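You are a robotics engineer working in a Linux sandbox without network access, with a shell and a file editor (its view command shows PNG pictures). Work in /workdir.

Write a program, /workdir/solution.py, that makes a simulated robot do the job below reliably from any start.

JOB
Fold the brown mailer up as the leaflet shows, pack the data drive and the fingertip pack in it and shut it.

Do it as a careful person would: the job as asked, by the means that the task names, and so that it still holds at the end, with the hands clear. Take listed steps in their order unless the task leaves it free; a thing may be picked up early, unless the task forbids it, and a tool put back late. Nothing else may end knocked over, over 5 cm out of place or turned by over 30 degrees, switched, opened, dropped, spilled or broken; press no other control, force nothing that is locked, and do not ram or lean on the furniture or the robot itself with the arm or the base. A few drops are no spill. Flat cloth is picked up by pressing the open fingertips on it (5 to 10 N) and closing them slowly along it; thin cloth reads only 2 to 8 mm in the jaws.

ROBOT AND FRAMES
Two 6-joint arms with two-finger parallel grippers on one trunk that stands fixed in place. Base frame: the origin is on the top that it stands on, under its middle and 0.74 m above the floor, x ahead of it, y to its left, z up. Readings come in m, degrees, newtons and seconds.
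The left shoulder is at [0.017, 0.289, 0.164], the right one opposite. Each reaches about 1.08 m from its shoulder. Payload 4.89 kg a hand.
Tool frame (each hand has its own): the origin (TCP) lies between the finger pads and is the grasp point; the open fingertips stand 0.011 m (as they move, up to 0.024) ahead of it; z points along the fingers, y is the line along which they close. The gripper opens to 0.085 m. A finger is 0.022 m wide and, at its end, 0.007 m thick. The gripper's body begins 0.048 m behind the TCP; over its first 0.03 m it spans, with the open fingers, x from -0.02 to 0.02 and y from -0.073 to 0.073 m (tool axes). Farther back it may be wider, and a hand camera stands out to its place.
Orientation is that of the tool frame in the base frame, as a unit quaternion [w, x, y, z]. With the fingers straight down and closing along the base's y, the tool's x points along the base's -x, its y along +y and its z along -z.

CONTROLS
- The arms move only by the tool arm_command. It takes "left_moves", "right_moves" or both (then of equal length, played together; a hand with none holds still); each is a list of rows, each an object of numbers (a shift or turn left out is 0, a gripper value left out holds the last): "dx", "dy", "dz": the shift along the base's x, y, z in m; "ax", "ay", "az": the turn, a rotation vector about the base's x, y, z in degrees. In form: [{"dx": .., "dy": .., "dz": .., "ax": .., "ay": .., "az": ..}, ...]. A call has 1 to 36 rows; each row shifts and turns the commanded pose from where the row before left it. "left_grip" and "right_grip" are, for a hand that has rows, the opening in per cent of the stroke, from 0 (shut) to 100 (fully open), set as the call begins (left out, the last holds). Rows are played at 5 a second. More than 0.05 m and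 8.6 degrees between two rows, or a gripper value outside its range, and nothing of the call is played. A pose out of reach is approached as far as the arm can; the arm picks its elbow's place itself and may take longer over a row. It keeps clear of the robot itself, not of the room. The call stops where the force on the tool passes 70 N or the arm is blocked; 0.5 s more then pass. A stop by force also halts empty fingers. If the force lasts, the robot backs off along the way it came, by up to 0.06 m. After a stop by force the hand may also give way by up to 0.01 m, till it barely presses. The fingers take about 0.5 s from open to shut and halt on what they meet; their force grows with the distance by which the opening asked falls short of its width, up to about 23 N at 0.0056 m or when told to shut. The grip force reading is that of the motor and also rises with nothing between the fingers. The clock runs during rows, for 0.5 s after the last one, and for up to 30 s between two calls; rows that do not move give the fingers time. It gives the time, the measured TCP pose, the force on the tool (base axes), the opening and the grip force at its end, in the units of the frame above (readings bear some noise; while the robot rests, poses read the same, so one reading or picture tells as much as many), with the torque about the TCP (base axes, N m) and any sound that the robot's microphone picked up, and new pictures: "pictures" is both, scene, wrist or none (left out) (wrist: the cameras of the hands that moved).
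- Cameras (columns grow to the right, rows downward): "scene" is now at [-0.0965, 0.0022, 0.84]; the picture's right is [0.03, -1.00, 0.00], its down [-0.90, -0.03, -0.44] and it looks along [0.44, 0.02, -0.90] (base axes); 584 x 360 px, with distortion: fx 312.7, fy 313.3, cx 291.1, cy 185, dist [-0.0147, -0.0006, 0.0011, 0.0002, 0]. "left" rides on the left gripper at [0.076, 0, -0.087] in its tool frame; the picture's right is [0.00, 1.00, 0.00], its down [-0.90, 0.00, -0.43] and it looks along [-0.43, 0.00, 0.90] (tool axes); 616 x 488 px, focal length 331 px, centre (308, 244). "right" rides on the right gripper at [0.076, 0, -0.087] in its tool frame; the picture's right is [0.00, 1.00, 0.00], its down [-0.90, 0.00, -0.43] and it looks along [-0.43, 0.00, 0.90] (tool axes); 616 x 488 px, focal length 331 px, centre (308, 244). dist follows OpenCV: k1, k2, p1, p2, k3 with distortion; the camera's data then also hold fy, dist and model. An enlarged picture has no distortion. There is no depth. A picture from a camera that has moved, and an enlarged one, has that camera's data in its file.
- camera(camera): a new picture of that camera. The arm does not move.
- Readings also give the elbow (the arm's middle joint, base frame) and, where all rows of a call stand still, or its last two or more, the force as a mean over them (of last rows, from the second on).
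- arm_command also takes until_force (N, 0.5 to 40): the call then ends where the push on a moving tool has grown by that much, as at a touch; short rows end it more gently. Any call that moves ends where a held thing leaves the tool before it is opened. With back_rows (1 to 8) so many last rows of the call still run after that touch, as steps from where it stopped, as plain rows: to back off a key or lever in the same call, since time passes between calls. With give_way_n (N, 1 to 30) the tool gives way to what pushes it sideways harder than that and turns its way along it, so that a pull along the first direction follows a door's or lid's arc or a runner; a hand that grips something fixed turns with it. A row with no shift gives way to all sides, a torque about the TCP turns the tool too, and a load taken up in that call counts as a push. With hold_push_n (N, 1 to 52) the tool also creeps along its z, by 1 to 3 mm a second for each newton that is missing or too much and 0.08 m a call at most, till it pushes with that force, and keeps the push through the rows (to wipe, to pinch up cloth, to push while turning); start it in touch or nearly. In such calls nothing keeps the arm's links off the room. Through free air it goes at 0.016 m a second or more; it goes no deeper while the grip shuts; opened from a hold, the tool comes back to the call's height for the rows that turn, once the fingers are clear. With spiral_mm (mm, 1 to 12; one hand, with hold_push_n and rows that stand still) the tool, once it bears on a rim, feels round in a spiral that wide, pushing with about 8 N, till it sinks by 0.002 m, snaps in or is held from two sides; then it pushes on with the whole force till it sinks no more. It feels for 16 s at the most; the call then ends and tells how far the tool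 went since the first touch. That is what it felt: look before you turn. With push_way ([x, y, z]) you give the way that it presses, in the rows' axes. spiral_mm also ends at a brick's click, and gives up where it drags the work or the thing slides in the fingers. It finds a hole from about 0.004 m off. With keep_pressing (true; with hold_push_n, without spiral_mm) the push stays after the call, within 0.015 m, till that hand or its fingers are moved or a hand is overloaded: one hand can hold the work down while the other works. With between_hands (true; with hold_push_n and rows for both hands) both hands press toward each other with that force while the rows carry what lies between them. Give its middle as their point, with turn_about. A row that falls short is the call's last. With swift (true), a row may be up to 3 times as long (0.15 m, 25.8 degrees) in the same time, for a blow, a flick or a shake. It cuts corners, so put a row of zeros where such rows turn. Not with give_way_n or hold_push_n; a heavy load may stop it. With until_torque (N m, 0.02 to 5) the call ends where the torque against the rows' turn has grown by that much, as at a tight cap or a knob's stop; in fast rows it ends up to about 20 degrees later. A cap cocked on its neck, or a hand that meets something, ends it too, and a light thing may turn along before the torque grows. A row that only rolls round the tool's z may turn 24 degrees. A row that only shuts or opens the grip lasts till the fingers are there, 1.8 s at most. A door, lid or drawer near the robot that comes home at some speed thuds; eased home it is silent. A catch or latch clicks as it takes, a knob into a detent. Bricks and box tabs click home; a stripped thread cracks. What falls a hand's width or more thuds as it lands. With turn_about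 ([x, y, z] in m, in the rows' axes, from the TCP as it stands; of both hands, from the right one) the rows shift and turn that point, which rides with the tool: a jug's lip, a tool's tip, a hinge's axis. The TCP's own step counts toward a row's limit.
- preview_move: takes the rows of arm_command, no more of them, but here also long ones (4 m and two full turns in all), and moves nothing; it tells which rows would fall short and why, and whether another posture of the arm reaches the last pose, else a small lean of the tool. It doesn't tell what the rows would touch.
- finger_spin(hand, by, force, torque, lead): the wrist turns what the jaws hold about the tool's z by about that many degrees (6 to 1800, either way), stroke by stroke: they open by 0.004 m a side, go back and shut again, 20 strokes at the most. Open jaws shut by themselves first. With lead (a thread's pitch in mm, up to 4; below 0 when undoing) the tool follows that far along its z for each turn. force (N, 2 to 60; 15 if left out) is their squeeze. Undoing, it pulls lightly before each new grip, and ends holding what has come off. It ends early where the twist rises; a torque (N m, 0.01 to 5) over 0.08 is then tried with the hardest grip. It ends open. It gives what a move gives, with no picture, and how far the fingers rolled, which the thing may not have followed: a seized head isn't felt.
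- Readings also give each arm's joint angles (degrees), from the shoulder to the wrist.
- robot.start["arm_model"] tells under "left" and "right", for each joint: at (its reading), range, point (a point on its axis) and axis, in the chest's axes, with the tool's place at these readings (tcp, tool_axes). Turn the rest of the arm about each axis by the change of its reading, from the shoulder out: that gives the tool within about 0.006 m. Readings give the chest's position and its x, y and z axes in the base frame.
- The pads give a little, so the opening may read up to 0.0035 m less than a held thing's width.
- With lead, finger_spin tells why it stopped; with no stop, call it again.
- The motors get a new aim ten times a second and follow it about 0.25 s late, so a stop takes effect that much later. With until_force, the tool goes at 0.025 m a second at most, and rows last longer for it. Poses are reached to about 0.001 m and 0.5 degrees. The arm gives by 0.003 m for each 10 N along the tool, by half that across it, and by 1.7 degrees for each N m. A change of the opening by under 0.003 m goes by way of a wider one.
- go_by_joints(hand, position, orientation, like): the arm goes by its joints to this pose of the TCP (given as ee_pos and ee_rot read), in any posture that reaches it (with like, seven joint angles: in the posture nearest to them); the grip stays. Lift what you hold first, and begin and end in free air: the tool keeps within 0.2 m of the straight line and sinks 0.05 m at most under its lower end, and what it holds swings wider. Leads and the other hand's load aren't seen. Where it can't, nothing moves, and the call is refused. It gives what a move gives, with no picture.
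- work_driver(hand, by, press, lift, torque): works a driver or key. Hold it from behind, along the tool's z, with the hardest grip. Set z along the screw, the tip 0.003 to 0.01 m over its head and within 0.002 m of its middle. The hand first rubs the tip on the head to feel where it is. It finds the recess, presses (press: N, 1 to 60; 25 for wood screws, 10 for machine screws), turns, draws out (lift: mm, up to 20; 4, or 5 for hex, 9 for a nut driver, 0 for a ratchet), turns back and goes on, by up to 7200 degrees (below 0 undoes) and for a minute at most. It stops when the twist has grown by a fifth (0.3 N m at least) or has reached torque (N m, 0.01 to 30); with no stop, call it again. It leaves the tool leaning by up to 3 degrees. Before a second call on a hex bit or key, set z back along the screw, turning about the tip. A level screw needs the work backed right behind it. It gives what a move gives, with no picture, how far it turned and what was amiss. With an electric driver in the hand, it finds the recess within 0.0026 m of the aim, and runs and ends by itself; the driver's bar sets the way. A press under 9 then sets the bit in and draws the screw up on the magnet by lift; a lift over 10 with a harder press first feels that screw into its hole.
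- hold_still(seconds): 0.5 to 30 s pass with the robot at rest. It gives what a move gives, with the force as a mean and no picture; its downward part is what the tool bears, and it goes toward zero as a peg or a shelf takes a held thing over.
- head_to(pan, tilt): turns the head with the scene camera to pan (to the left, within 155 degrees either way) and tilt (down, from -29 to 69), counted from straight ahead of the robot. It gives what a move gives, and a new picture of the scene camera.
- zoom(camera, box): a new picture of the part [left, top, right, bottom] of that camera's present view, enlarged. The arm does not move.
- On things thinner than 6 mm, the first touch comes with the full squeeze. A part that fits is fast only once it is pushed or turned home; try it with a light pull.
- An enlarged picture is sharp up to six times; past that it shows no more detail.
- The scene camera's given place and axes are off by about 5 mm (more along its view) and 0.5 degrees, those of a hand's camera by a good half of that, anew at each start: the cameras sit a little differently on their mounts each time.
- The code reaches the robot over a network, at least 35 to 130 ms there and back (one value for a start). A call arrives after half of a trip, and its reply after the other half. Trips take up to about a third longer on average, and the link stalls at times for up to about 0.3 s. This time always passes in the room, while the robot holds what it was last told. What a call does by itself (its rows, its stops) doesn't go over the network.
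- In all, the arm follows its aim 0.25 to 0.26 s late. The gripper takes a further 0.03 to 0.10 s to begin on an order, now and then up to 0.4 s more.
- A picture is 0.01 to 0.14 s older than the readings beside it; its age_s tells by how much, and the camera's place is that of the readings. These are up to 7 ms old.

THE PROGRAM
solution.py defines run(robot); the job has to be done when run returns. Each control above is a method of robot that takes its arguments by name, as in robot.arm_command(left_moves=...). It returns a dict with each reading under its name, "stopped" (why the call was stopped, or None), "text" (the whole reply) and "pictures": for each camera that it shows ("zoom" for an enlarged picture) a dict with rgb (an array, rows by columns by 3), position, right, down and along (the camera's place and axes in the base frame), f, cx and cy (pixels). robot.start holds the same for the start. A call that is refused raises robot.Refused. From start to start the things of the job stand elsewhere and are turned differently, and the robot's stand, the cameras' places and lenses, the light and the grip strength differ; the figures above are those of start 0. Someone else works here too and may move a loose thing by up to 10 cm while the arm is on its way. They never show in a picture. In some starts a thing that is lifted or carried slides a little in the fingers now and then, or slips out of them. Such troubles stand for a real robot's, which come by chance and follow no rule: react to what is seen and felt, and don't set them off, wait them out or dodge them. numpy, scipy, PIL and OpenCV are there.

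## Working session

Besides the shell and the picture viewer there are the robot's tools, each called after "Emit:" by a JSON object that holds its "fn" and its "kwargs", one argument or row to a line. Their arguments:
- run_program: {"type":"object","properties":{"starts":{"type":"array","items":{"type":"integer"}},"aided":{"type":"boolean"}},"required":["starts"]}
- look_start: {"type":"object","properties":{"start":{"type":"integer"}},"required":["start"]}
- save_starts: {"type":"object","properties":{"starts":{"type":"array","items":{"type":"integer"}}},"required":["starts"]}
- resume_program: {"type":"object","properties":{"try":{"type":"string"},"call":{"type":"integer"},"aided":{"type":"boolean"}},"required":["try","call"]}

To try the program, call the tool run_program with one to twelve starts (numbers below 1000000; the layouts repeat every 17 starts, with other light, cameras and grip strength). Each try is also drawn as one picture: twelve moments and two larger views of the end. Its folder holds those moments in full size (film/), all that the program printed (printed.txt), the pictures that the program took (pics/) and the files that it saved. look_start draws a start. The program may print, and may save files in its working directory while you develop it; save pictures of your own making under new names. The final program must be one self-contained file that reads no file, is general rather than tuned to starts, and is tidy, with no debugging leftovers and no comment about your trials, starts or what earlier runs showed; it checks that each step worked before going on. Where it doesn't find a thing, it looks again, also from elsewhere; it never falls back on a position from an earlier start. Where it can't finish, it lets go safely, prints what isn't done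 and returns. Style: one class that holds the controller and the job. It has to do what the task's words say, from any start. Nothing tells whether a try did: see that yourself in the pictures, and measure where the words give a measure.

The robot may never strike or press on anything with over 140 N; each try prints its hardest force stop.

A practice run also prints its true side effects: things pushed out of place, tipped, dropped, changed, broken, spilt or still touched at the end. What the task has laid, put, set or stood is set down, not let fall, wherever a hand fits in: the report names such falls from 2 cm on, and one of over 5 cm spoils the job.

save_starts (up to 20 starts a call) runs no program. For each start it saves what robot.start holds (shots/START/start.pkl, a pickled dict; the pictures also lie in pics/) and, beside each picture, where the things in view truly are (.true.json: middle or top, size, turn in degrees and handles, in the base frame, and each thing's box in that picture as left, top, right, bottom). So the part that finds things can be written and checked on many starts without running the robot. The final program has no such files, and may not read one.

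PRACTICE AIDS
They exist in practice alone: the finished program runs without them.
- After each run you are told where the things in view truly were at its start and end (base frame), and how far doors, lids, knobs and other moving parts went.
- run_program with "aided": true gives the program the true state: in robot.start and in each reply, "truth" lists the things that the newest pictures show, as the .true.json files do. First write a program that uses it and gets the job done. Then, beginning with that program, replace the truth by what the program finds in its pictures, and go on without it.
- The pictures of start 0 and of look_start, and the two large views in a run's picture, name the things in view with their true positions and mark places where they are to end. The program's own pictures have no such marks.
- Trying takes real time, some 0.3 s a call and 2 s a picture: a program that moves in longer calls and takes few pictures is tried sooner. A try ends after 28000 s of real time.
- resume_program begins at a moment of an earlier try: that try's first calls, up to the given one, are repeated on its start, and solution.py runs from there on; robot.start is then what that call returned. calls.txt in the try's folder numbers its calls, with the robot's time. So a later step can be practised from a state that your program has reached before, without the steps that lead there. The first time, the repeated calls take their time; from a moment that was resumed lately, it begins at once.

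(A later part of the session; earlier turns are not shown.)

View /workdir/tmp/a.png

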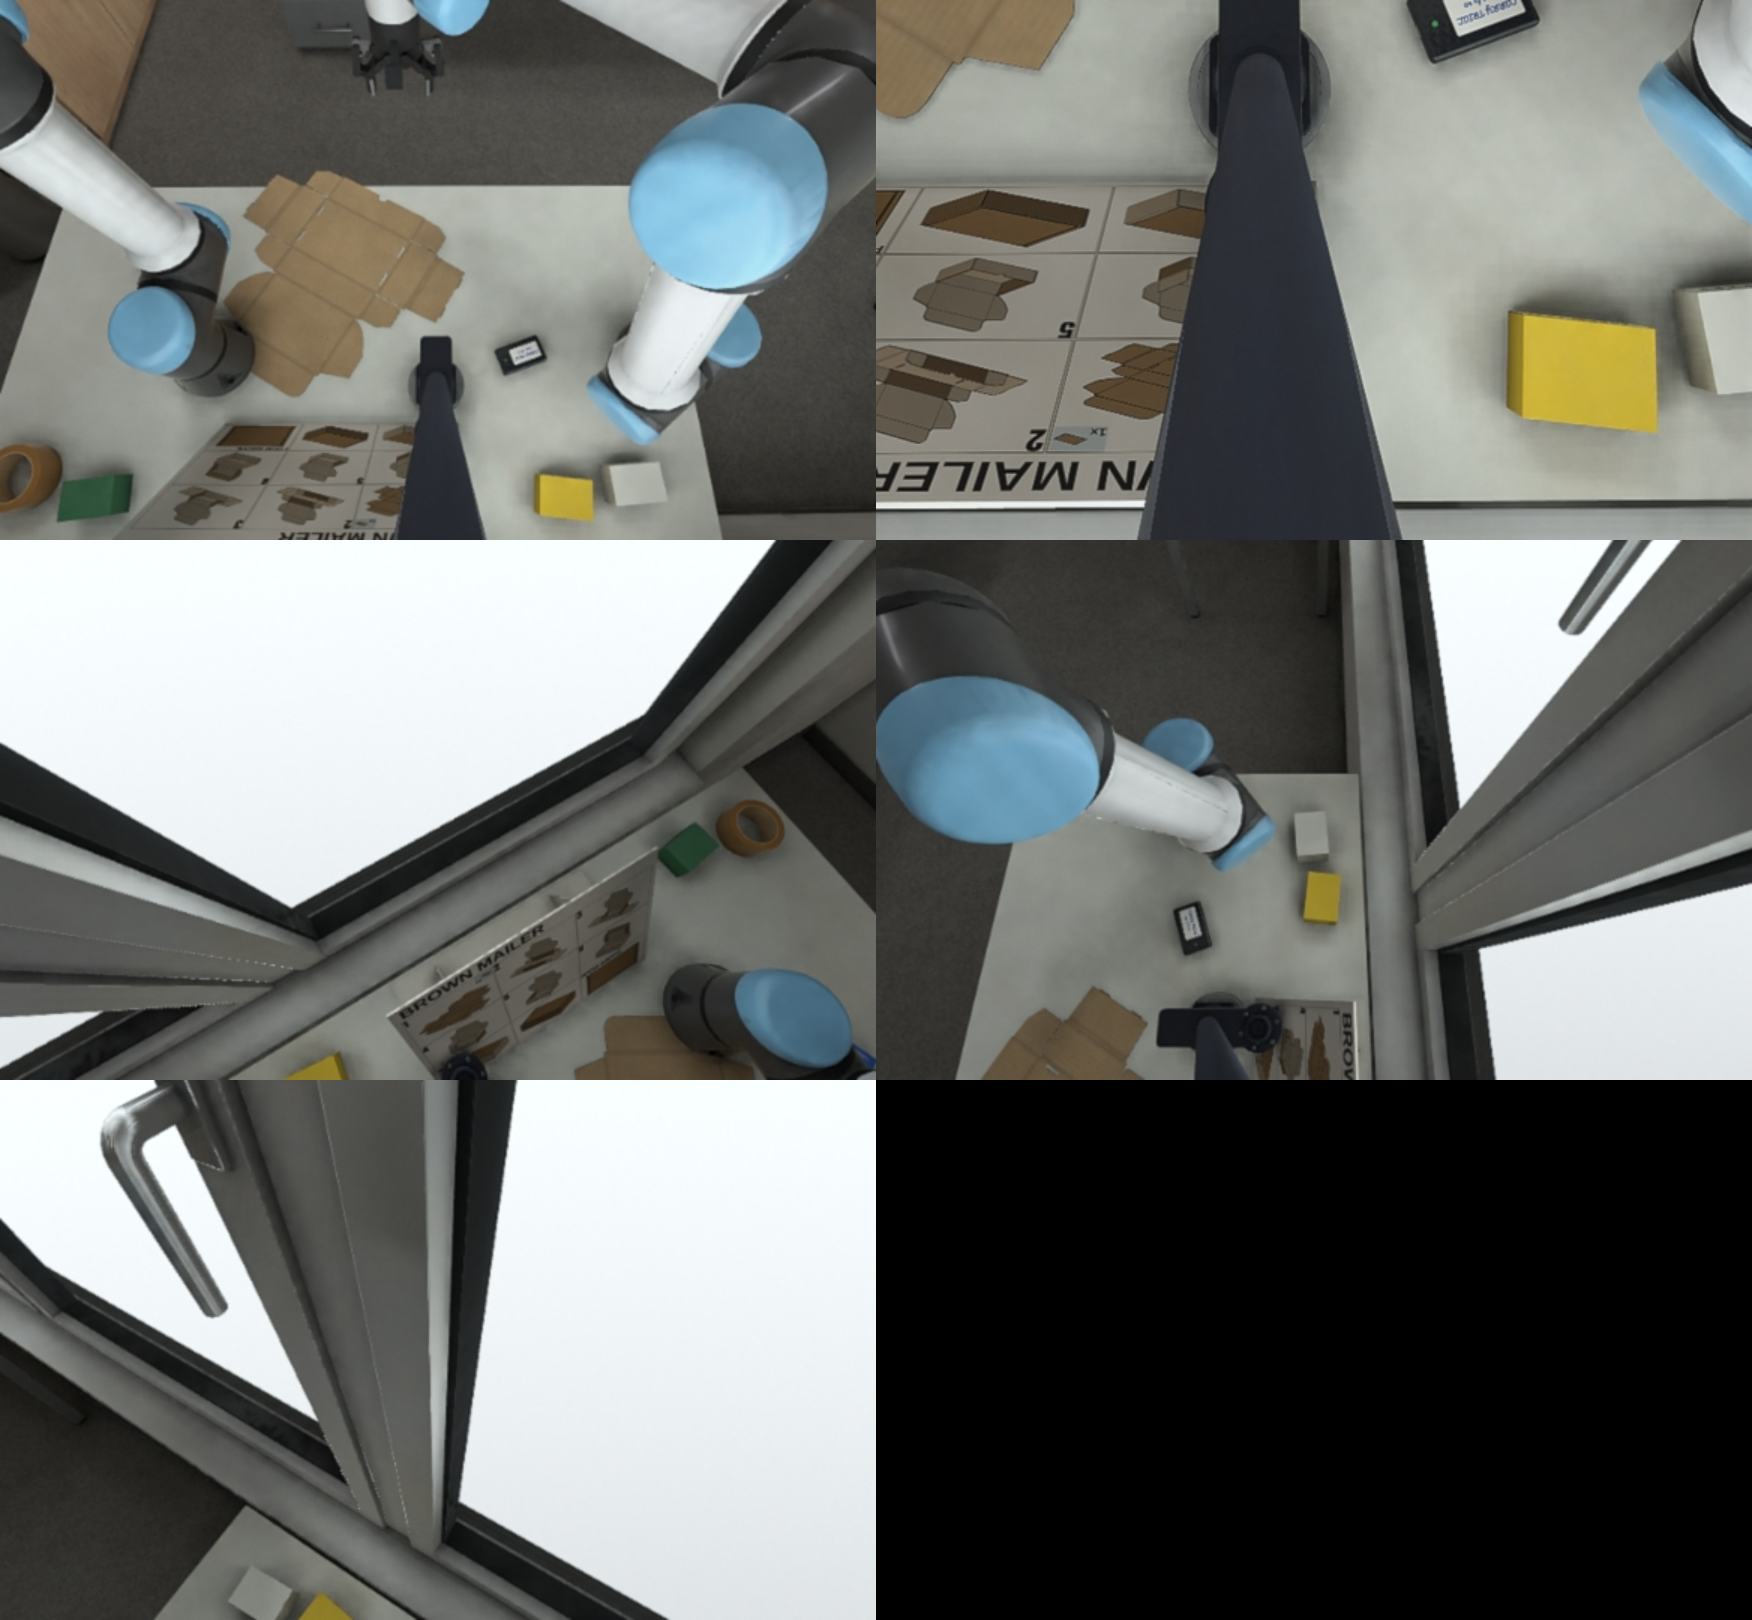

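View /workdir/runs/002_start4/film.png

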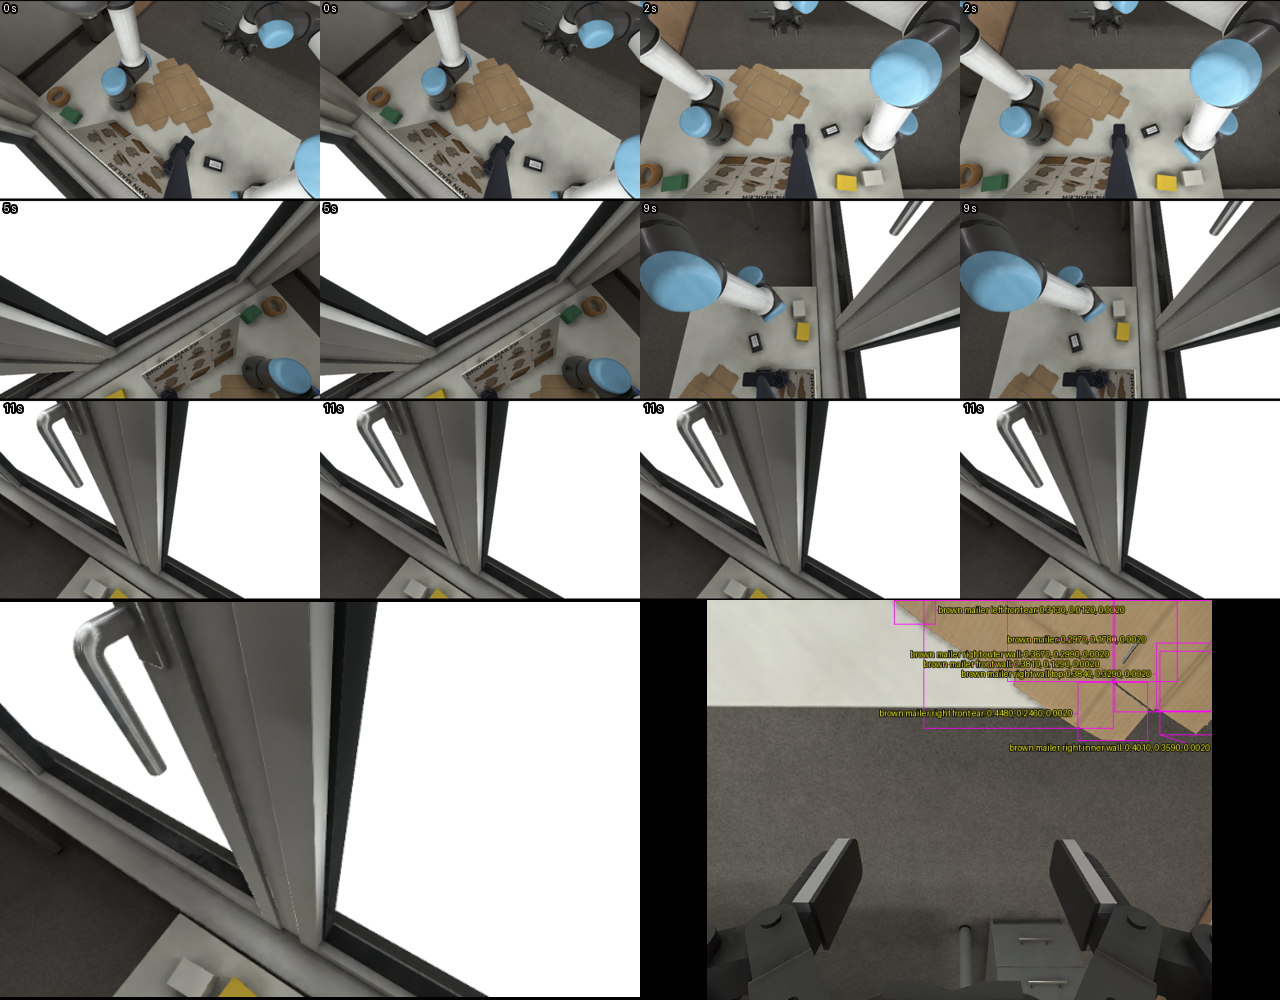

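```bash
cd /workdir; cat > solution.py <<'EOF'
import os, numpy as np
from scipy.spatial.transform import Rotation as Rot
def q2r(q): return Rot.from_quat([q[1],q[2],q[3],q[0]])
DOWN=q2r([0,0,1,0])
def run(robot):
    st={'r':robot.start}
    def go(hand,p,R):
        r=st['r']; p0=np.array(r[hand+'_ee_pos']); R0=q2r(r[hand+'_ee_rot'])
        d=np.array(p)-p0; a=np.degrees((R*R0.inv()).as_rotvec())
        n=int(max(np.linalg.norm(d)/0.04,np.linalg.norm(a)/7))+1
        rows=[dict(dx=d[0]/n,dy=d[1]/n,dz=d[2]/n,ax=a[0]/n,ay=a[1]/n,az=a[2]/n)]*n
        st['r']=robot.arm_command(**{hand+'_moves':rows},pictures='wrist'); print(st['r']['text'])
    go('right',[0.3,0.17,0.25],Rot.from_euler('y',25,degrees=True)*DOWN)
    robot.zoom(camera='right',box=[150,100,466,350])
    go('right',[0.15,0.2,0.2],Rot.from_euler('y',100,degrees=True)*DOWN)
    for b in ([0,0,308,244],[154,0,462,244],[308,0,616,244],[0,150,308,394],[154,150,462,394],[308,150,616,394]):
        robot.zoom(camera='right',box=b)
EOF
```

```text
(no output)
```

Emit:
{"fn": "run_program", "kwargs": {
  "starts": [4],
  "aided": true
}}

```text
start 4: the program ran to its end; ended at 6 s after 9 calls; force stops 0; side effects: none; picture: runs/003_start4/film.png
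truly, at the start (base frame, m): brown mailer middle [0.297, 0.178, 0.002], turned 60.0 degrees; data drive middle [0.06, -0.16, 0.008], turned 110.0 degrees; brown mailer inside top [0.293, 0.18, 0.003], turned 60.0 degrees; fingertip pack middle [0.237, 0.571, 0.01], turned -157.0 degrees; brown mailer front wall middle [0.381, 0.129, 0.002], turned to 0.0 degrees (shut 90.0, open 0.0); brown mailer left front ear middle [0.313, 0.012, 0.002], turned to -0.0 degrees (shut 90.0, open 0.0); brown mailer right front ear middle [0.448, 0.246, 0.002], turned to -0.0 degrees (shut 90.0, open 0.0); brown mailer left outer wall middle [0.227, 0.056, 0.002], turned to 0.0 degrees (shut 90.0, open 0.0); brown mailer right outer wall middle [0.367, 0.299, 0.002], turned to 0.0 degrees (shut 90.0, open 0.0); brown mailer left wall top middle [0.209, 0.026, 0.002], turned to 0.0 degrees (shut 90.0, open 0.0); brown mailer right wall top middle [0.384, 0.329, 0.002], turned to 0.0 degrees (shut 90.0, open 0.0); brown mailer left inner wall middle [0.192, -0.004, 0.002], turned to 0.0 degrees (shut 90.0, open 0.0); brown mailer right inner wall middle [0.401, 0.359, 0.002], turned to 0.0 degrees (shut 90.0, open 0.0); brown mailer back wall middle [0.212, 0.227, 0.002], turned to -0.0 degrees (shut 90.0, open 0.0); brown mailer left back ear middle [0.146, 0.109, 0.002], turned to 0.0 degrees (shut 90.0, open 0.0); brown mailer right back ear middle [0.28, 0.343, 0.002], turned to 0.0 degrees (shut 90.0, open 0.0)
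truly, at the end (base frame, m): brown mailer middle [0.297, 0.178, 0.002], turned 60.0 degrees; data drive middle [0.06, -0.16, 0.008], turned 110.0 degrees; brown mailer inside top [0.293, 0.18, 0.003], turned 60.0 degrees; fingertip pack middle [0.237, 0.571, 0.01], turned -157.0 degrees; brown mailer back wall middle [0.212, 0.227, 0.002], turned to -0.0 degrees (shut 90.0, open 0.0); brown mailer lid middle [0.128, 0.275, 0.002], turned to -0.0 degrees (shut 90.0, open 0.0); brown mailer left lid wing middle [0.067, 0.171, 0.002], turned to 0.0 degrees (shut 90.0, open 0.0); brown mailer left back ear middle [0.146, 0.109, 0.002], turned to 0.0 degrees (shut 90.0, open 0.0); brown mailer tuck flap middle [0.048, 0.321, 0.002], turned to -0.0 degrees (shut 90.0, open 0.0); brown mailer left outer wall middle [0.227, 0.056, 0.002], turned to 0.0 degrees (shut 90.0, open 0.0); brown mailer left wall top middle [0.209, 0.026, 0.002], turned to 0.0 degrees (shut 90.0, open 0.0); brown mailer right lid wing middle [0.187, 0.38, 0.002], turned to 0.0 degrees (shut 90.0, open 0.0); brown mailer right back ear middle [0.28, 0.343, 0.002], turned to 0.0 degrees (shut 90.0, open 0.0); brown mailer left inner wall middle [0.192, -0.004, 0.002], turned to 0.0 degrees (shut 90.0, open 0.0); brown mailer right outer wall middle [0.367, 0.299, 0.002], turned to 0.0 degrees (shut 90.0, open 0.0); brown mailer front wall middle [0.381, 0.129, 0.002], turned to 0.0 degrees (shut 90.0, open 0.0)
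truly, parts that move: brown mailer front wall turns from 90 (shut) to 0 (open) degrees: 0 at the start, 0 to 0 on the way, 0 at the end; brown mailer left front ear turns from 90 (shut) to 0 (open) degrees: -0 at the start, -0 to -0 on the way, -0 at the end; brown mailer right front ear turns from 90 (shut) to 0 (open) degrees: -0 at the start, -0 to -0 on the way, -0 at the end; brown mailer left outer wall turns from 90 (shut) to 0 (open) degrees: 0 at the start, 0 to 0 on the way, 0 at the end; brown mailer right outer wall turns from 90 (shut) to 0 (open) degrees: 0 at the start, 0 to 0 on the way, 0 at the end; brown mailer left wall top turns from 90 (shut) to 0 (open) degrees: 0 at the start, 0 to 0 on the way, 0 at the end; brown mailer right wall top turns from 90 (shut) to 0 (open) degrees: 0 at the start, 0 to 0 on the way, 0 at the end; brown mailer left inner wall turns from 90 (shut) to 0 (open) degrees: 0 at the start, 0 to 0 on the way, 0 at the end
time: 1.9
left_ee_pos: [0.2081, 0.914, 0.3149]
left_ee_rot: [0.0, 0.0, 1.0, 0.0]
left_force: [-0.6, -0.6, -0.1]
left_moment: [-0.01, 0.01, 0.01]
left_finger_gap: 0.0853
left_grip_force: 0.0
left_joint angles: [-88.4, 1.0, 0.0, 93.7, 94.7, 90.0, -88.4]
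left_elbow: [0.0647, 0.4256, 0.5885]
right_ee_pos: [0.3, 0.1698, 0.2505]
right_ee_rot: [-0.215, -0.001, 0.977, -0.002]
right_force: [0.6, 0.6, 0.2]
right_moment: [-0.03, 0.0, -0.01]
right_finger_gap: 0.085
right_grip_force: 0.0
right_joint angles: [48.6, 25.7, 0.0, 71.2, 79.8, 71.8, 45.8]
right_elbow: [0.1744, -0.2782, 0.5479]
right joints allow a turn about the tool's z of: [130.0, -220.0]
chest position: [-0.0, 0.0001, 0.1638]
chest axes: [[1.0, 0.0, 0.0], [0.0, 1.0, 0.0], [0.0, 0.0, 1.0]]
head pan, tilt: [36.8, 67.3]
time: 5.0
left_ee_pos: [0.2081, 0.914, 0.315]
left_ee_rot: [0.0, 0.0, 1.0, 0.0]
left_force: [0.6, 0.3, 0.7]
left_moment: [0.02, -0.03, -0.01]
left_finger_gap: 0.0853
left_grip_force: 0.0
left_joint angles: [-88.4, 1.0, 0.0, 93.7, 94.7, 90.0, -88.4]
left_elbow: [0.0647, 0.4256, 0.5885]
right_ee_pos: [0.1506, 0.1988, 0.2]
right_ee_rot: [0.764, -0.003, -0.645, -0.001]
right_force: [-0.1, -0.1, 0.6]
right_moment: [0.03, -0.01, 0.06]
right_finger_gap: 0.085
right_grip_force: 0.0
right_joint angles: [50.9, 55.6, 0.0, 56.7, 7.0, 39.8, -11.7]
right_elbow: [0.2769, -0.1422, 0.4013]
right joints allow a turn about the tool's z of: [180.0, -160.0]
chest position: [-0.0, 0.0001, 0.1638]
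chest axes: [[1.0, 0.0, 0.0], [0.0, 1.0, 0.0], [0.0, 0.0, 1.0]]
head pan, tilt: [36.8, 67.3]
```

```bash
cd /workdir; cat > mont.py <<'EOF'
import cv2,sys,numpy as np,os
def mont(fs,out,cols=3,w=None):
    ims=[cv2.imread(f) for f in fs]
    w=w or ims[0].shape[1]
    ims=[cv2.resize(i,(w,int(i.shape[0]*w/i.shape[1])),interpolation=cv2.INTER_AREA) for i in ims]
    h=max(i.shape[0] for i in ims)
    o=[]
    for f,i in zip(fs,ims):
        c=np.zeros((h,w,3),np.uint8); c[:i.shape[0]]=i
        cv2.putText(c,os.path.basename(f)[:-4],(3,14),0,0.5,(0,255,255),1); o.append(c)
    while len(o)%cols: o.append(o[0]*0)
    cv2.imwrite(out,np.vstack([np.hstack(o[r:r+cols]) for r in range(0,len(o),cols)]))
if __name__=='__main__':
    mont(sys.argv[3:],'tmp/a.png',int(sys.argv[1]),int(sys.argv[2]))
EOF
ls runs/003_start4/pics/*.png; python3 mont.py 3 616 runs/003_start4/pics/00[1-9]*.png
```

```text
runs/003_start4/pics/000_left.png
runs/003_start4/pics/000_right.png
runs/003_start4/pics/000_scene.png
runs/003_start4/pics/001_right.png
runs/003_start4/pics/002_zoom.png
runs/003_start4/pics/003_right.png
runs/003_start4/pics/005_zoom.png
runs/003_start4/pics/006_zoom.png
runs/003_start4/pics/007_zoom.png
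runs/003_start4/pics/008_zoom.png
runs/003_start4/pics/009_zoom.png
runs/003_start4/pics/010_zoom.png
```

View /workdir/tmp/a.png

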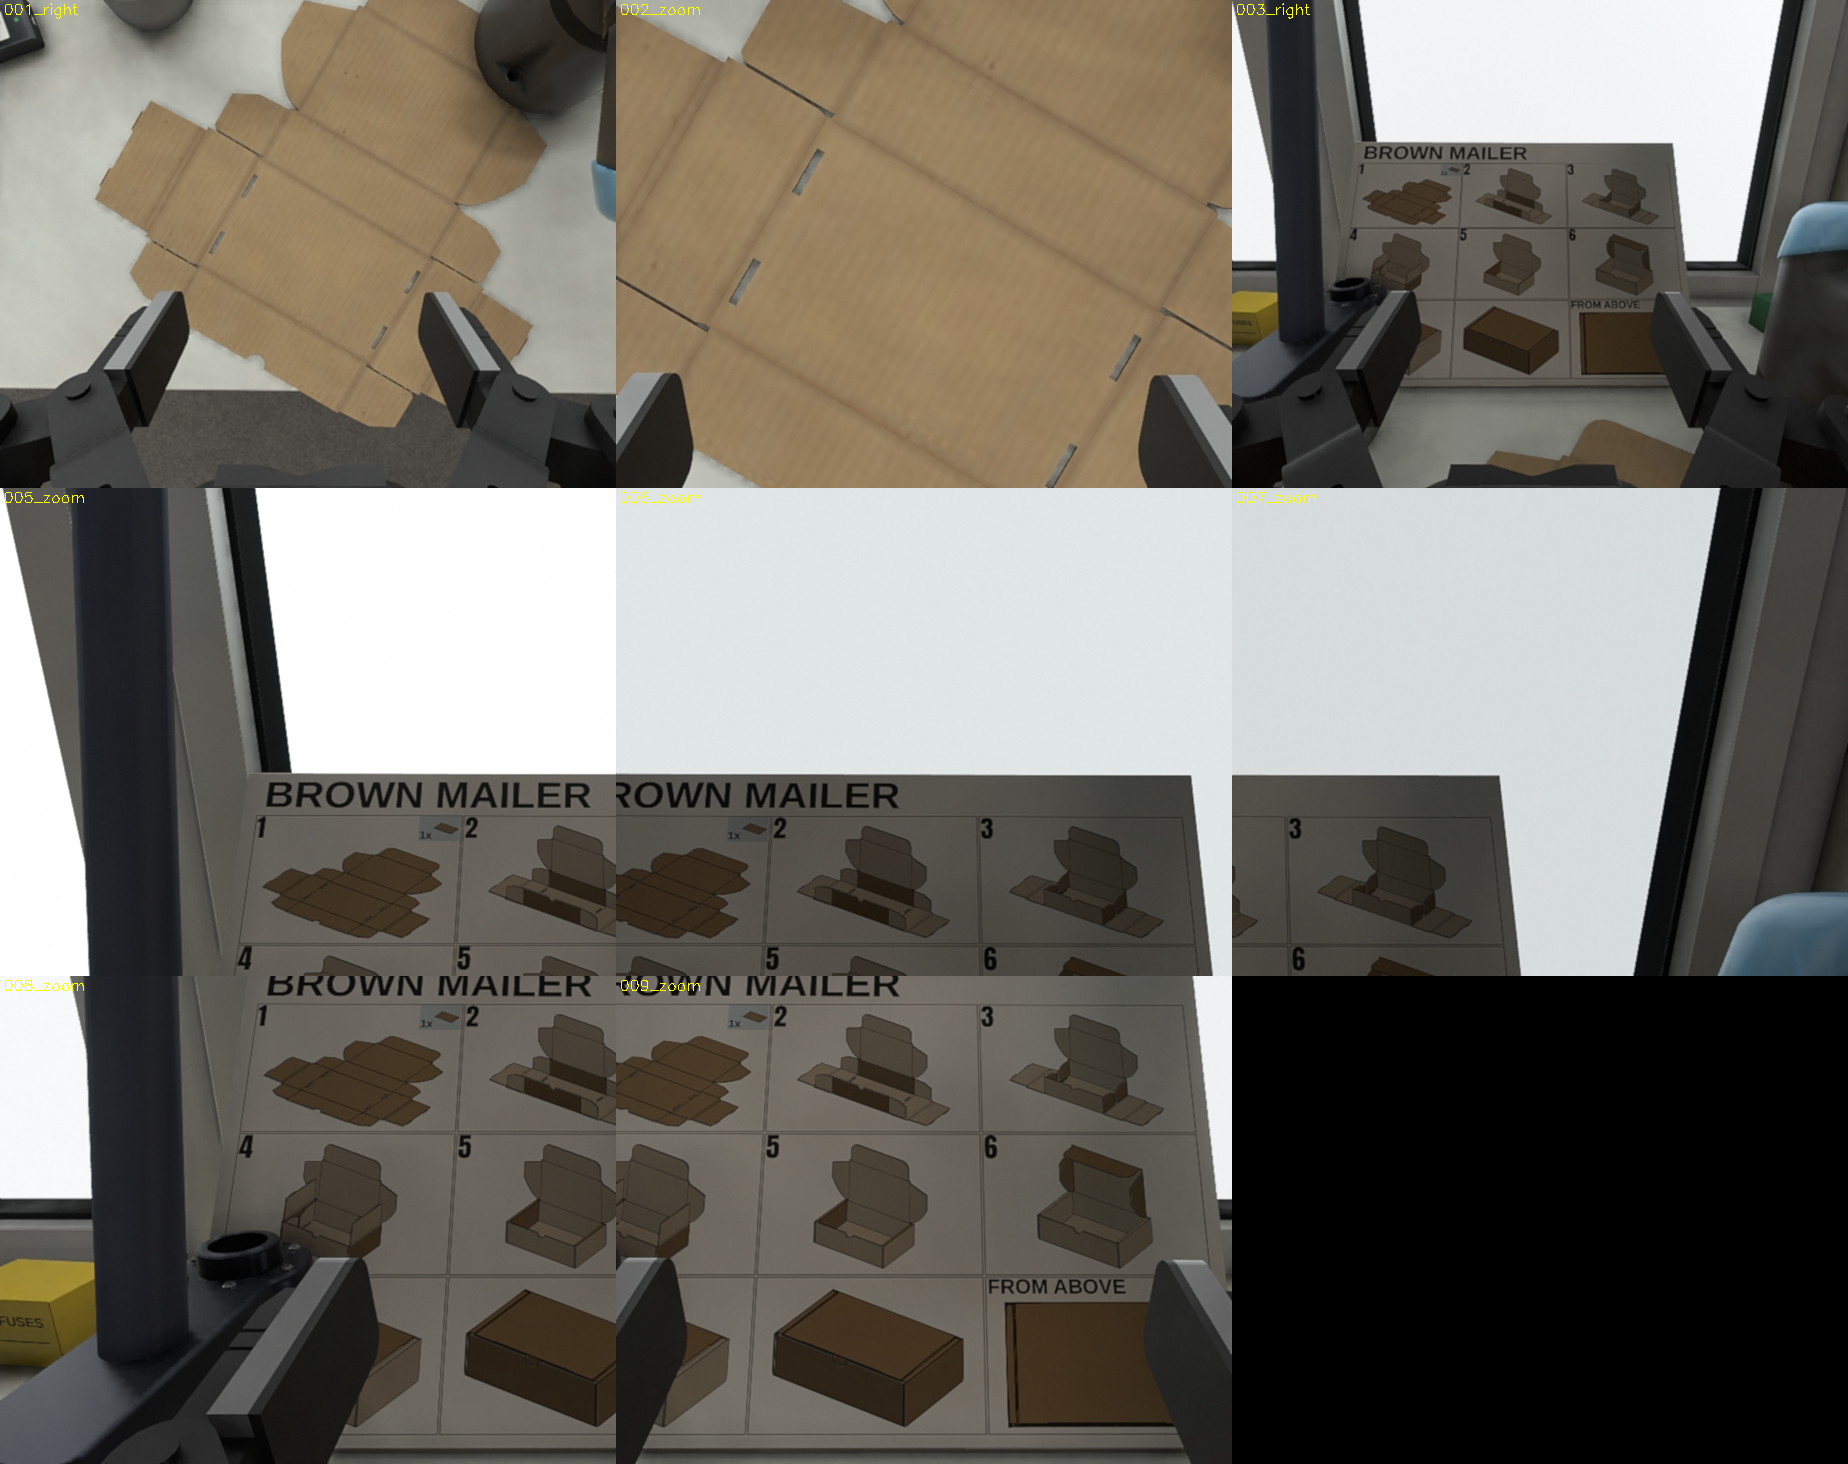

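```bash
cd /workdir; cat > solution.py <<'EOF'
import os, numpy as np
from scipy.spatial.transform import Rotation as Rot
def q2r(q): return Rot.from_quat([q[1],q[2],q[3],q[0]])
DOWN=q2r([0,0,1,0])
def run(robot):
    st={'r':robot.start}
    def go(hand,p,R,**k):
        r=st['r']; p0=np.array(r[hand+'_ee_pos']); R0=q2r(r[hand+'_ee_rot'])
        d=np.array(p)-p0; a=np.degrees((R*R0.inv()).as_rotvec())
        n=int(max(np.linalg.norm(d)/0.04,np.linalg.norm(a)/7))+1
        rows=[dict(dx=d[0]/n,dy=d[1]/n,dz=d[2]/n,ax=a[0]/n,ay=a[1]/n,az=a[2]/n)]*n+[{'dx':0}]*2
        st['r']=robot.arm_command(**{hand+'_moves':rows},pictures='wrist',**k)
    go('right',[0.27,0.17,0.33],Rot.from_euler('y',25,degrees=True)*DOWN)
    import json
    json.dump(st['r']['truth'],open('truth.json','w'))
    for b in ([100,0,400,238],[250,0,550,238],[100,170,400,408],[250,170,550,408]):
        robot.zoom(camera='right',box=b)
    go('right',[0.15,0.2,0.16],Rot.from_euler('y',100,degrees=True)*DOWN)
    for (cx,cy) in ([283,160],[386,160],[168,225],[278,225],[392,225],[160,292]):
        robot.zoom(camera='right',box=[cx-60,cy-47,cx+60,cy+47])
EOF
```

```text
(no output)
```

Emit:
{"fn": "run_program", "kwargs": {
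  "starts": [4],
  "aided": true
}}

```text
start 4: the program ran to its end; ended at 8 s after 12 calls; force stops 0; side effects: none; picture: runs/004_start4/film.png
truly, at the start (base frame, m): brown mailer middle [0.297, 0.178, 0.002], turned 60.0 degrees; data drive middle [0.06, -0.16, 0.008], turned 110.0 degrees; brown mailer inside top [0.293, 0.18, 0.003], turned 60.0 degrees; fingertip pack middle [0.237, 0.571, 0.01], turned -157.0 degrees; brown mailer front wall middle [0.381, 0.129, 0.002], turned to 0.0 degrees (shut 90.0, open 0.0); brown mailer left front ear middle [0.313, 0.012, 0.002], turned to -0.0 degrees (shut 90.0, open 0.0); brown mailer right front ear middle [0.448, 0.246, 0.002], turned to -0.0 degrees (shut 90.0, open 0.0); brown mailer left outer wall middle [0.227, 0.056, 0.002], turned to 0.0 degrees (shut 90.0, open 0.0); brown mailer right outer wall middle [0.367, 0.299, 0.002], turned to 0.0 degrees (shut 90.0, open 0.0); brown mailer left wall top middle [0.209, 0.026, 0.002], turned to 0.0 degrees (shut 90.0, open 0.0); brown mailer right wall top middle [0.384, 0.329, 0.002], turned to 0.0 degrees (shut 90.0, open 0.0); brown mailer left inner wall middle [0.192, -0.004, 0.002], turned to 0.0 degrees (shut 90.0, open 0.0); brown mailer right inner wall middle [0.401, 0.359, 0.002], turned to 0.0 degrees (shut 90.0, open 0.0); brown mailer back wall middle [0.212, 0.227, 0.002], turned to -0.0 degrees (shut 90.0, open 0.0); brown mailer left back ear middle [0.146, 0.109, 0.002], turned to 0.0 degrees (shut 90.0, open 0.0); brown mailer right back ear middle [0.28, 0.343, 0.002], turned to 0.0 degrees (shut 90.0, open 0.0)
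truly, at the end (base frame, m): brown mailer middle [0.297, 0.178, 0.002], turned 60.0 degrees; data drive middle [0.06, -0.16, 0.008], turned 110.0 degrees; brown mailer inside top [0.293, 0.18, 0.003], turned 60.0 degrees; fingertip pack middle [0.237, 0.571, 0.01], turned -157.0 degrees; brown mailer back wall middle [0.212, 0.227, 0.002], turned to -0.0 degrees (shut 90.0, open 0.0); brown mailer lid middle [0.128, 0.275, 0.002], turned to -0.0 degrees (shut 90.0, open 0.0); brown mailer left lid wing middle [0.067, 0.171, 0.002], turned to 0.0 degrees (shut 90.0, open 0.0); brown mailer left back ear middle [0.146, 0.109, 0.002], turned to 0.0 degrees (shut 90.0, open 0.0); brown mailer tuck flap middle [0.048, 0.321, 0.002], turned to -0.0 degrees (shut 90.0, open 0.0); brown mailer left outer wall middle [0.227, 0.056, 0.002], turned to 0.0 degrees (shut 90.0, open 0.0); brown mailer right lid wing middle [0.187, 0.38, 0.002], turned to 0.0 degrees (shut 90.0, open 0.0); brown mailer left wall top middle [0.209, 0.026, 0.002], turned to 0.0 degrees (shut 90.0, open 0.0); brown mailer right back ear middle [0.28, 0.343, 0.002], turned to 0.0 degrees (shut 90.0, open 0.0); brown mailer left inner wall middle [0.192, -0.004, 0.002], turned to 0.0 degrees (shut 90.0, open 0.0); brown mailer right outer wall middle [0.367, 0.299, 0.002], turned to 0.0 degrees (shut 90.0, open 0.0); brown mailer front wall middle [0.381, 0.129, 0.002], turned to 0.0 degrees (shut 90.0, open 0.0)
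truly, parts that move: brown mailer front wall turns from 90 (shut) to 0 (open) degrees: 0 at the start, 0 to 0 on the way, 0 at the end; brown mailer left front ear turns from 90 (shut) to 0 (open) degrees: -0 at the start, -0 to -0 on the way, -0 at the end; brown mailer right front ear turns from 90 (shut) to 0 (open) degrees: -0 at the start, -0 to -0 on the way, -0 at the end; brown mailer left outer wall turns from 90 (shut) to 0 (open) degrees: 0 at the start, 0 to 0 on the way, 0 at the end; brown mailer right outer wall turns from 90 (shut) to 0 (open) degrees: 0 at the start, 0 to 0 on the way, 0 at the end; brown mailer left wall top turns from 90 (shut) to 0 (open) degrees: 0 at the start, 0 to 0 on the way, 0 at the end; brown mailer right wall top turns from 90 (shut) to 0 (open) degrees: 0 at the start, 0 to 0 on the way, 0 at the end; brown mailer left inner wall turns from 90 (shut) to 0 (open) degrees: 0 at the start, 0 to 0 on the way, 0 at the end
```

```bash
cd /workdir; cat runs/004_start4/truth.json | python3 -c "
import json,sys
d=json.load(sys.stdin)
d=d['things'] if isinstance(d,dict) else d
for t in d: print(t)"; ls runs/004_start4/pics/*.png;  python3 mont.py 3 616 $(ls runs/004_start4/pics/*zoom.png | tail -6)
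```

```text
{'name': 'brown mailer', 'centre': [0.297, 0.178, 0.002], 'size': [0.216, 0.133, 0.003], 'yaw': 60.0, 'tilt': 0, 'foot_top_z': [0.0, 0.003]}
{'name': 'data drive', 'centre': [0.06, -0.16, 0.008], 'size': [0.088, 0.052, 0.016], 'yaw': 110.0, 'tilt': 0, 'foot_top_z': [0.0, 0.016]}
{'name': 'brown mailer inside', 'top': [0.293, 0.18, 0.003], 'size': [0.172, 0.106], 'yaw': 60.0}
{'name': 'fingertip pack', 'centre': [0.237, 0.571, 0.01], 'size': [0.075, 0.048, 0.02], 'yaw': -157.0, 'tilt': 0, 'foot_top_z': [0.0, 0.02]}
{'name': 'brown mailer back wall', 'centre': [0.212, 0.227, 0.002], 'moves': 'turns', 'axis': [0.5, 0.87, 0.0], 'pivot': [0.239, 0.211, 0.002], 'now': -0.0, 'shut_open': [90.0, 0.0]}
{'name': 'brown mailer front wall', 'centre': [0.381, 0.129, 0.002], 'moves': 'turns', 'axis': [-0.5, -0.87, 0.0], 'pivot': [0.354, 0.144, 0.002], 'now': 0.0, 'shut_open': [90.0, 0.0]}
{'name': 'brown mailer left outer wall', 'centre': [0.227, 0.056, 0.002], 'moves': 'turns', 'axis': [-0.87, 0.5, 0.0], 'pivot': [0.243, 0.084, 0.002], 'now': 0.0, 'shut_open': [90.0, 0.0]}
{'name': 'brown mailer left back ear', 'centre': [0.146, 0.109, 0.002], 'handles': [[0.137, 0.086, 0.002]], 'moves': 'turns', 'axis': [-0.87, 0.5, 0.0], 'pivot': [0.159, 0.136, 0.002], 'now': 0.0, 'shut_open': [90.0, 0.0]}
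{'name': 'brown mailer left wall top', 'centre': [0.209, 0.026, 0.002], 'moves': 'turns', 'axis': [-0.87, 0.5, 0.0], 'pivot': [0.211, 0.029, 0.002], 'now': 0.0, 'shut_open': [90.0, 0.0]}
{'name': 'brown mailer right outer wall', 'centre': [0.367, 0.299, 0.002], 'moves': 'turns', 'axis': [0.87, -0.5, 0.0], 'pivot': [0.351, 0.271, 0.002], 'now': 0.0, 'shut_open': [90.0, 0.0]}
{'name': 'brown mailer left front ear', 'centre': [0.313, 0.012, 0.002], 'handles': [[0.298, -0.007, 0.002]], 'moves': 'turns', 'axis': [-0.87, 0.5, 0.0], 'pivot': [0.33, 0.037, 0.002], 'now': -0.0, 'shut_open': [90.0, 0.0]}
{'name': 'brown mailer right back ear', 'centre': [0.28, 0.343, 0.002], 'handles': [[0.296, 0.362, 0.002]], 'moves': 'turns', 'axis': [0.87, -0.5, 0.0], 'pivot': [0.264, 0.318, 0.002], 'now': 0.0, 'shut_open': [90.0, 0.0]}
{'name': 'brown mailer lid', 'centre': [0.128, 0.275, 0.002], 'moves': 'turns', 'axis': [0.5, 0.87, 0.0], 'pivot': [0.185, 0.242, 0.002], 'now': -0.0, 'shut_open': [90.0, 0.0]}
{'name': 'brown mailer left inner wall', 'centre': [0.192, -0.004, 0.002], 'handles': [[0.181, -0.024, 0.002]], 'moves': 'turns', 'axis': [-0.87, 0.5, 0.0], 'pivot': [0.208, 0.023, 0.002], 'now': 0.0, 'shut_open': [90.0, 0.0]}
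{'name': 'brown mailer right front ear', 'centre': [0.448, 0.246, 0.002], 'handles': [[0.457, 0.269, 0.002]], 'moves': 'turns', 'axis': [0.87, -0.5, 0.0], 'pivot': [0.435, 0.219, 0.002], 'now': -0.0, 'shut_open': [90.0, 0.0]}
{'name': 'brown mailer right wall top', 'centre': [0.384, 0.329, 0.002], 'moves': 'turns', 'axis': [0.87, -0.5, 0.0], 'pivot': [0.382, 0.326, 0.002], 'now': 0.0, 'shut_open': [90.0, 0.0]}
runs/004_start4/pics/000_left.png
runs/004_start4/pics/000_right.png
runs/004_start4/pics/000_scene.png
runs/004_start4/pics/001_right.png
runs/004_start4/pics/002_zoom.png
runs/004_start4/pics/003_zoom.png
runs/004_start4/pics/004_zoom.png
runs/004_start4/pics/005_zoom.png
runs/004_start4/pics/006_right.png
runs/004_start4/pics/008_zoom.png
runs/004_start4/pics/009_zoom.png
runs/004_start4/pics/010_zoom.png
runs/004_start4/pics/011_zoom.png
runs/004_start4/pics/012_zoom.png
runs/004_start4/pics/013_zoom.png
```

View /workdir/tmp/a.png

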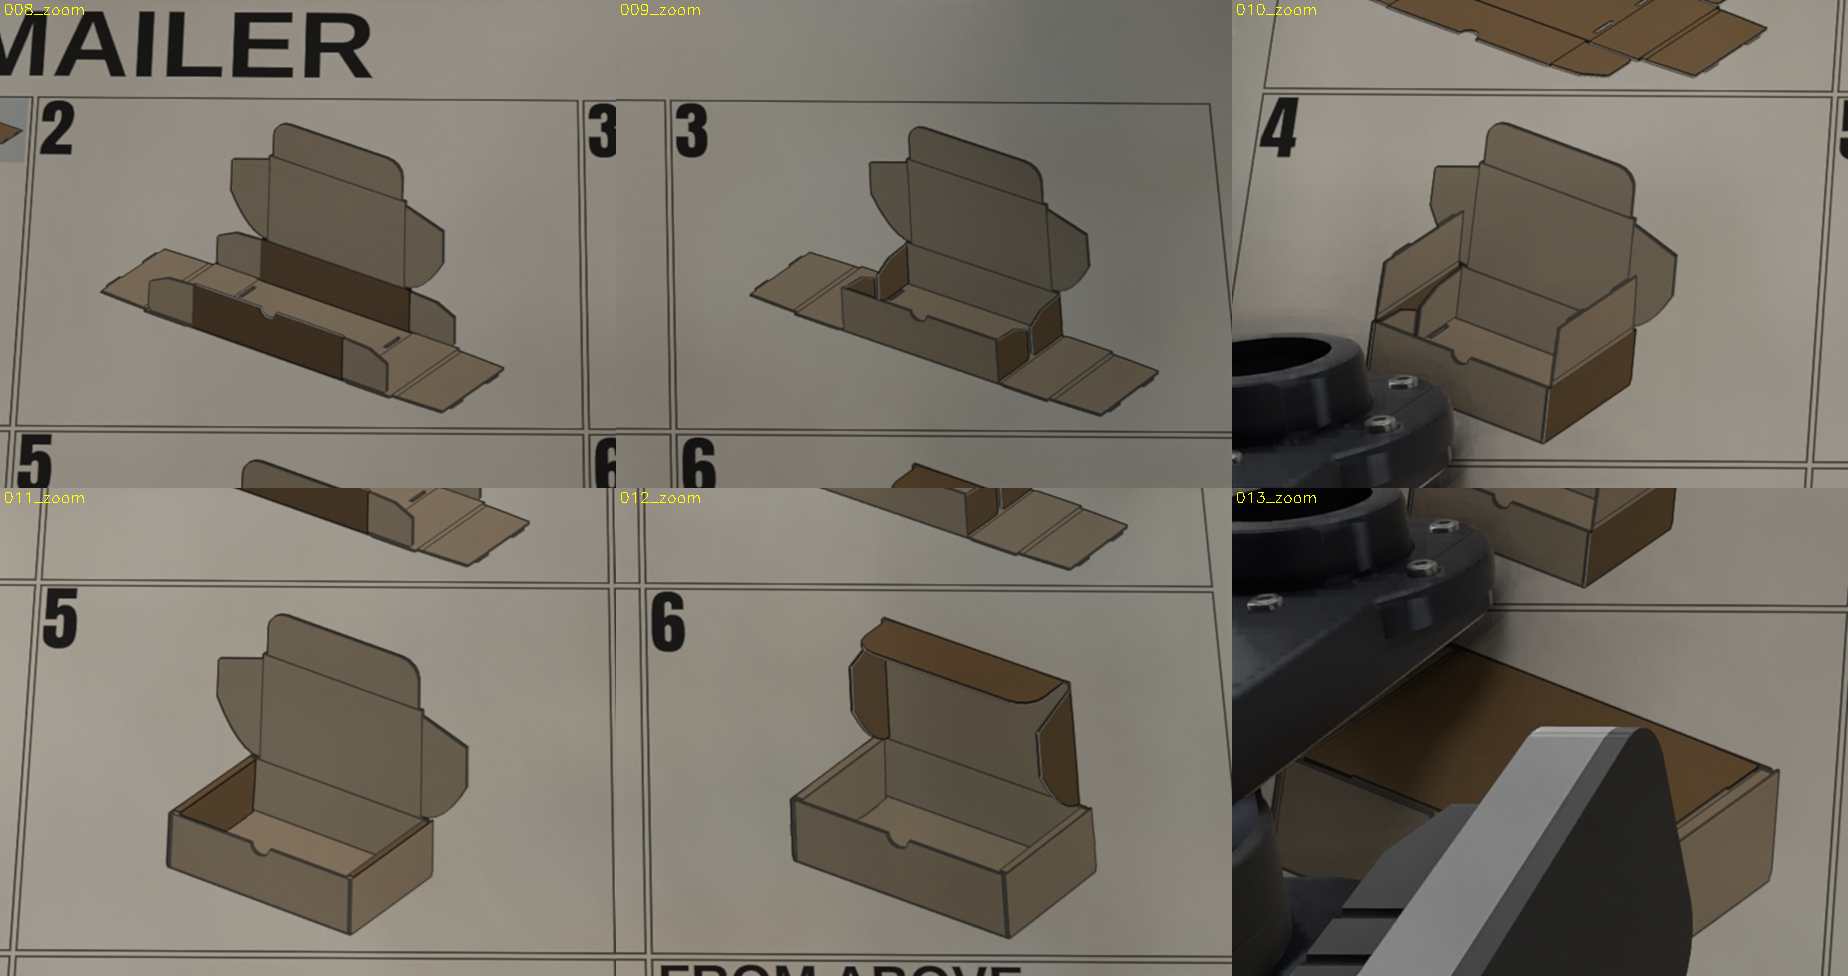

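```bash
cd /workdir; cat > rect.py <<'EOF'
import cv2,json,numpy as np
def load(f):
    c=json.load(open(f[:-4]+'.json')); c['rgb']=cv2.imread(f)[:,:,::-1]; return c
def proj(c,P):
    d=P-np.array(c['position']); z=d@np.array(c['along'])
    x=d@np.array(c['right'])/z; y=d@np.array(c['down'])/z
    if c.get('dist') is not None:
        k1,k2,p1,p2,k3=c['dist']; r2=x*x+y*y; k=1+k1*r2+k2*r2**2+k3*r2**3
        x,y=x*k+2*p1*x*y+p2*(r2+2*x*x),y*k+p1*(r2+2*y*y)+2*p2*x*y
    return c['f']*x+c['cx'],c.get('fy',c['f'])*y+c['cy']
def rect(c,o,yaw,ur,vr,res,z=0.003):
    u=np.array([np.cos(yaw),np.sin(yaw),0]); v=np.array([-np.sin(yaw),np.cos(yaw),0])
    U,V=np.meshgrid(np.arange(*ur,res),np.arange(*vr,res),indexing='ij')
    P=np.array([o[0],o[1],z])+U[...,None]*u+V[...,None]*v
    x,y=proj(c,P)
    return cv2.remap(np.ascontiguousarray(c['rgb']),x.astype('f4')-0.5,y.astype('f4')-0.5,cv2.INTER_CUBIC)
EOF
python3 -c "
from rect import *
acc=0;w=0
for k in [2,3,4,5]:
    c=load(f'runs/004_start4/pics/00{k}_zoom.png')
    r=rect(c,[0.297,0.178],np.radians(-30),(-0.34,0.15),(-0.26,0.26),1/3000).astype(float)
    m=cv2.erode((r.sum(2)>0).astype('u1'),np.ones((9,9)))[...,None]
    acc=acc+r*m; w=w+m
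im=(acc/np.maximum(w,1)).astype('u1')[:,:,::-1].copy()
for u in range(-340,150,10):
    y=(u+340)*3; cv2.line(im,(0,y),(12,y),(0,0,255),1)
    if u%50==0: cv2.putText(im,str(u),(14,y+4),0,0.5,(0,0,255),1); 
for v in range(-260,260,10):
    x=(v+260)*3; cv2.line(im,(x,0),(x,12),(0,0,255),1)
    if v%50==0: cv2.putText(im,str(v),(x-14,28),0,0.5,(0,0,255),1)
cv2.imwrite('tmp/blank.png',im)
"
```

```text
(no output)
```

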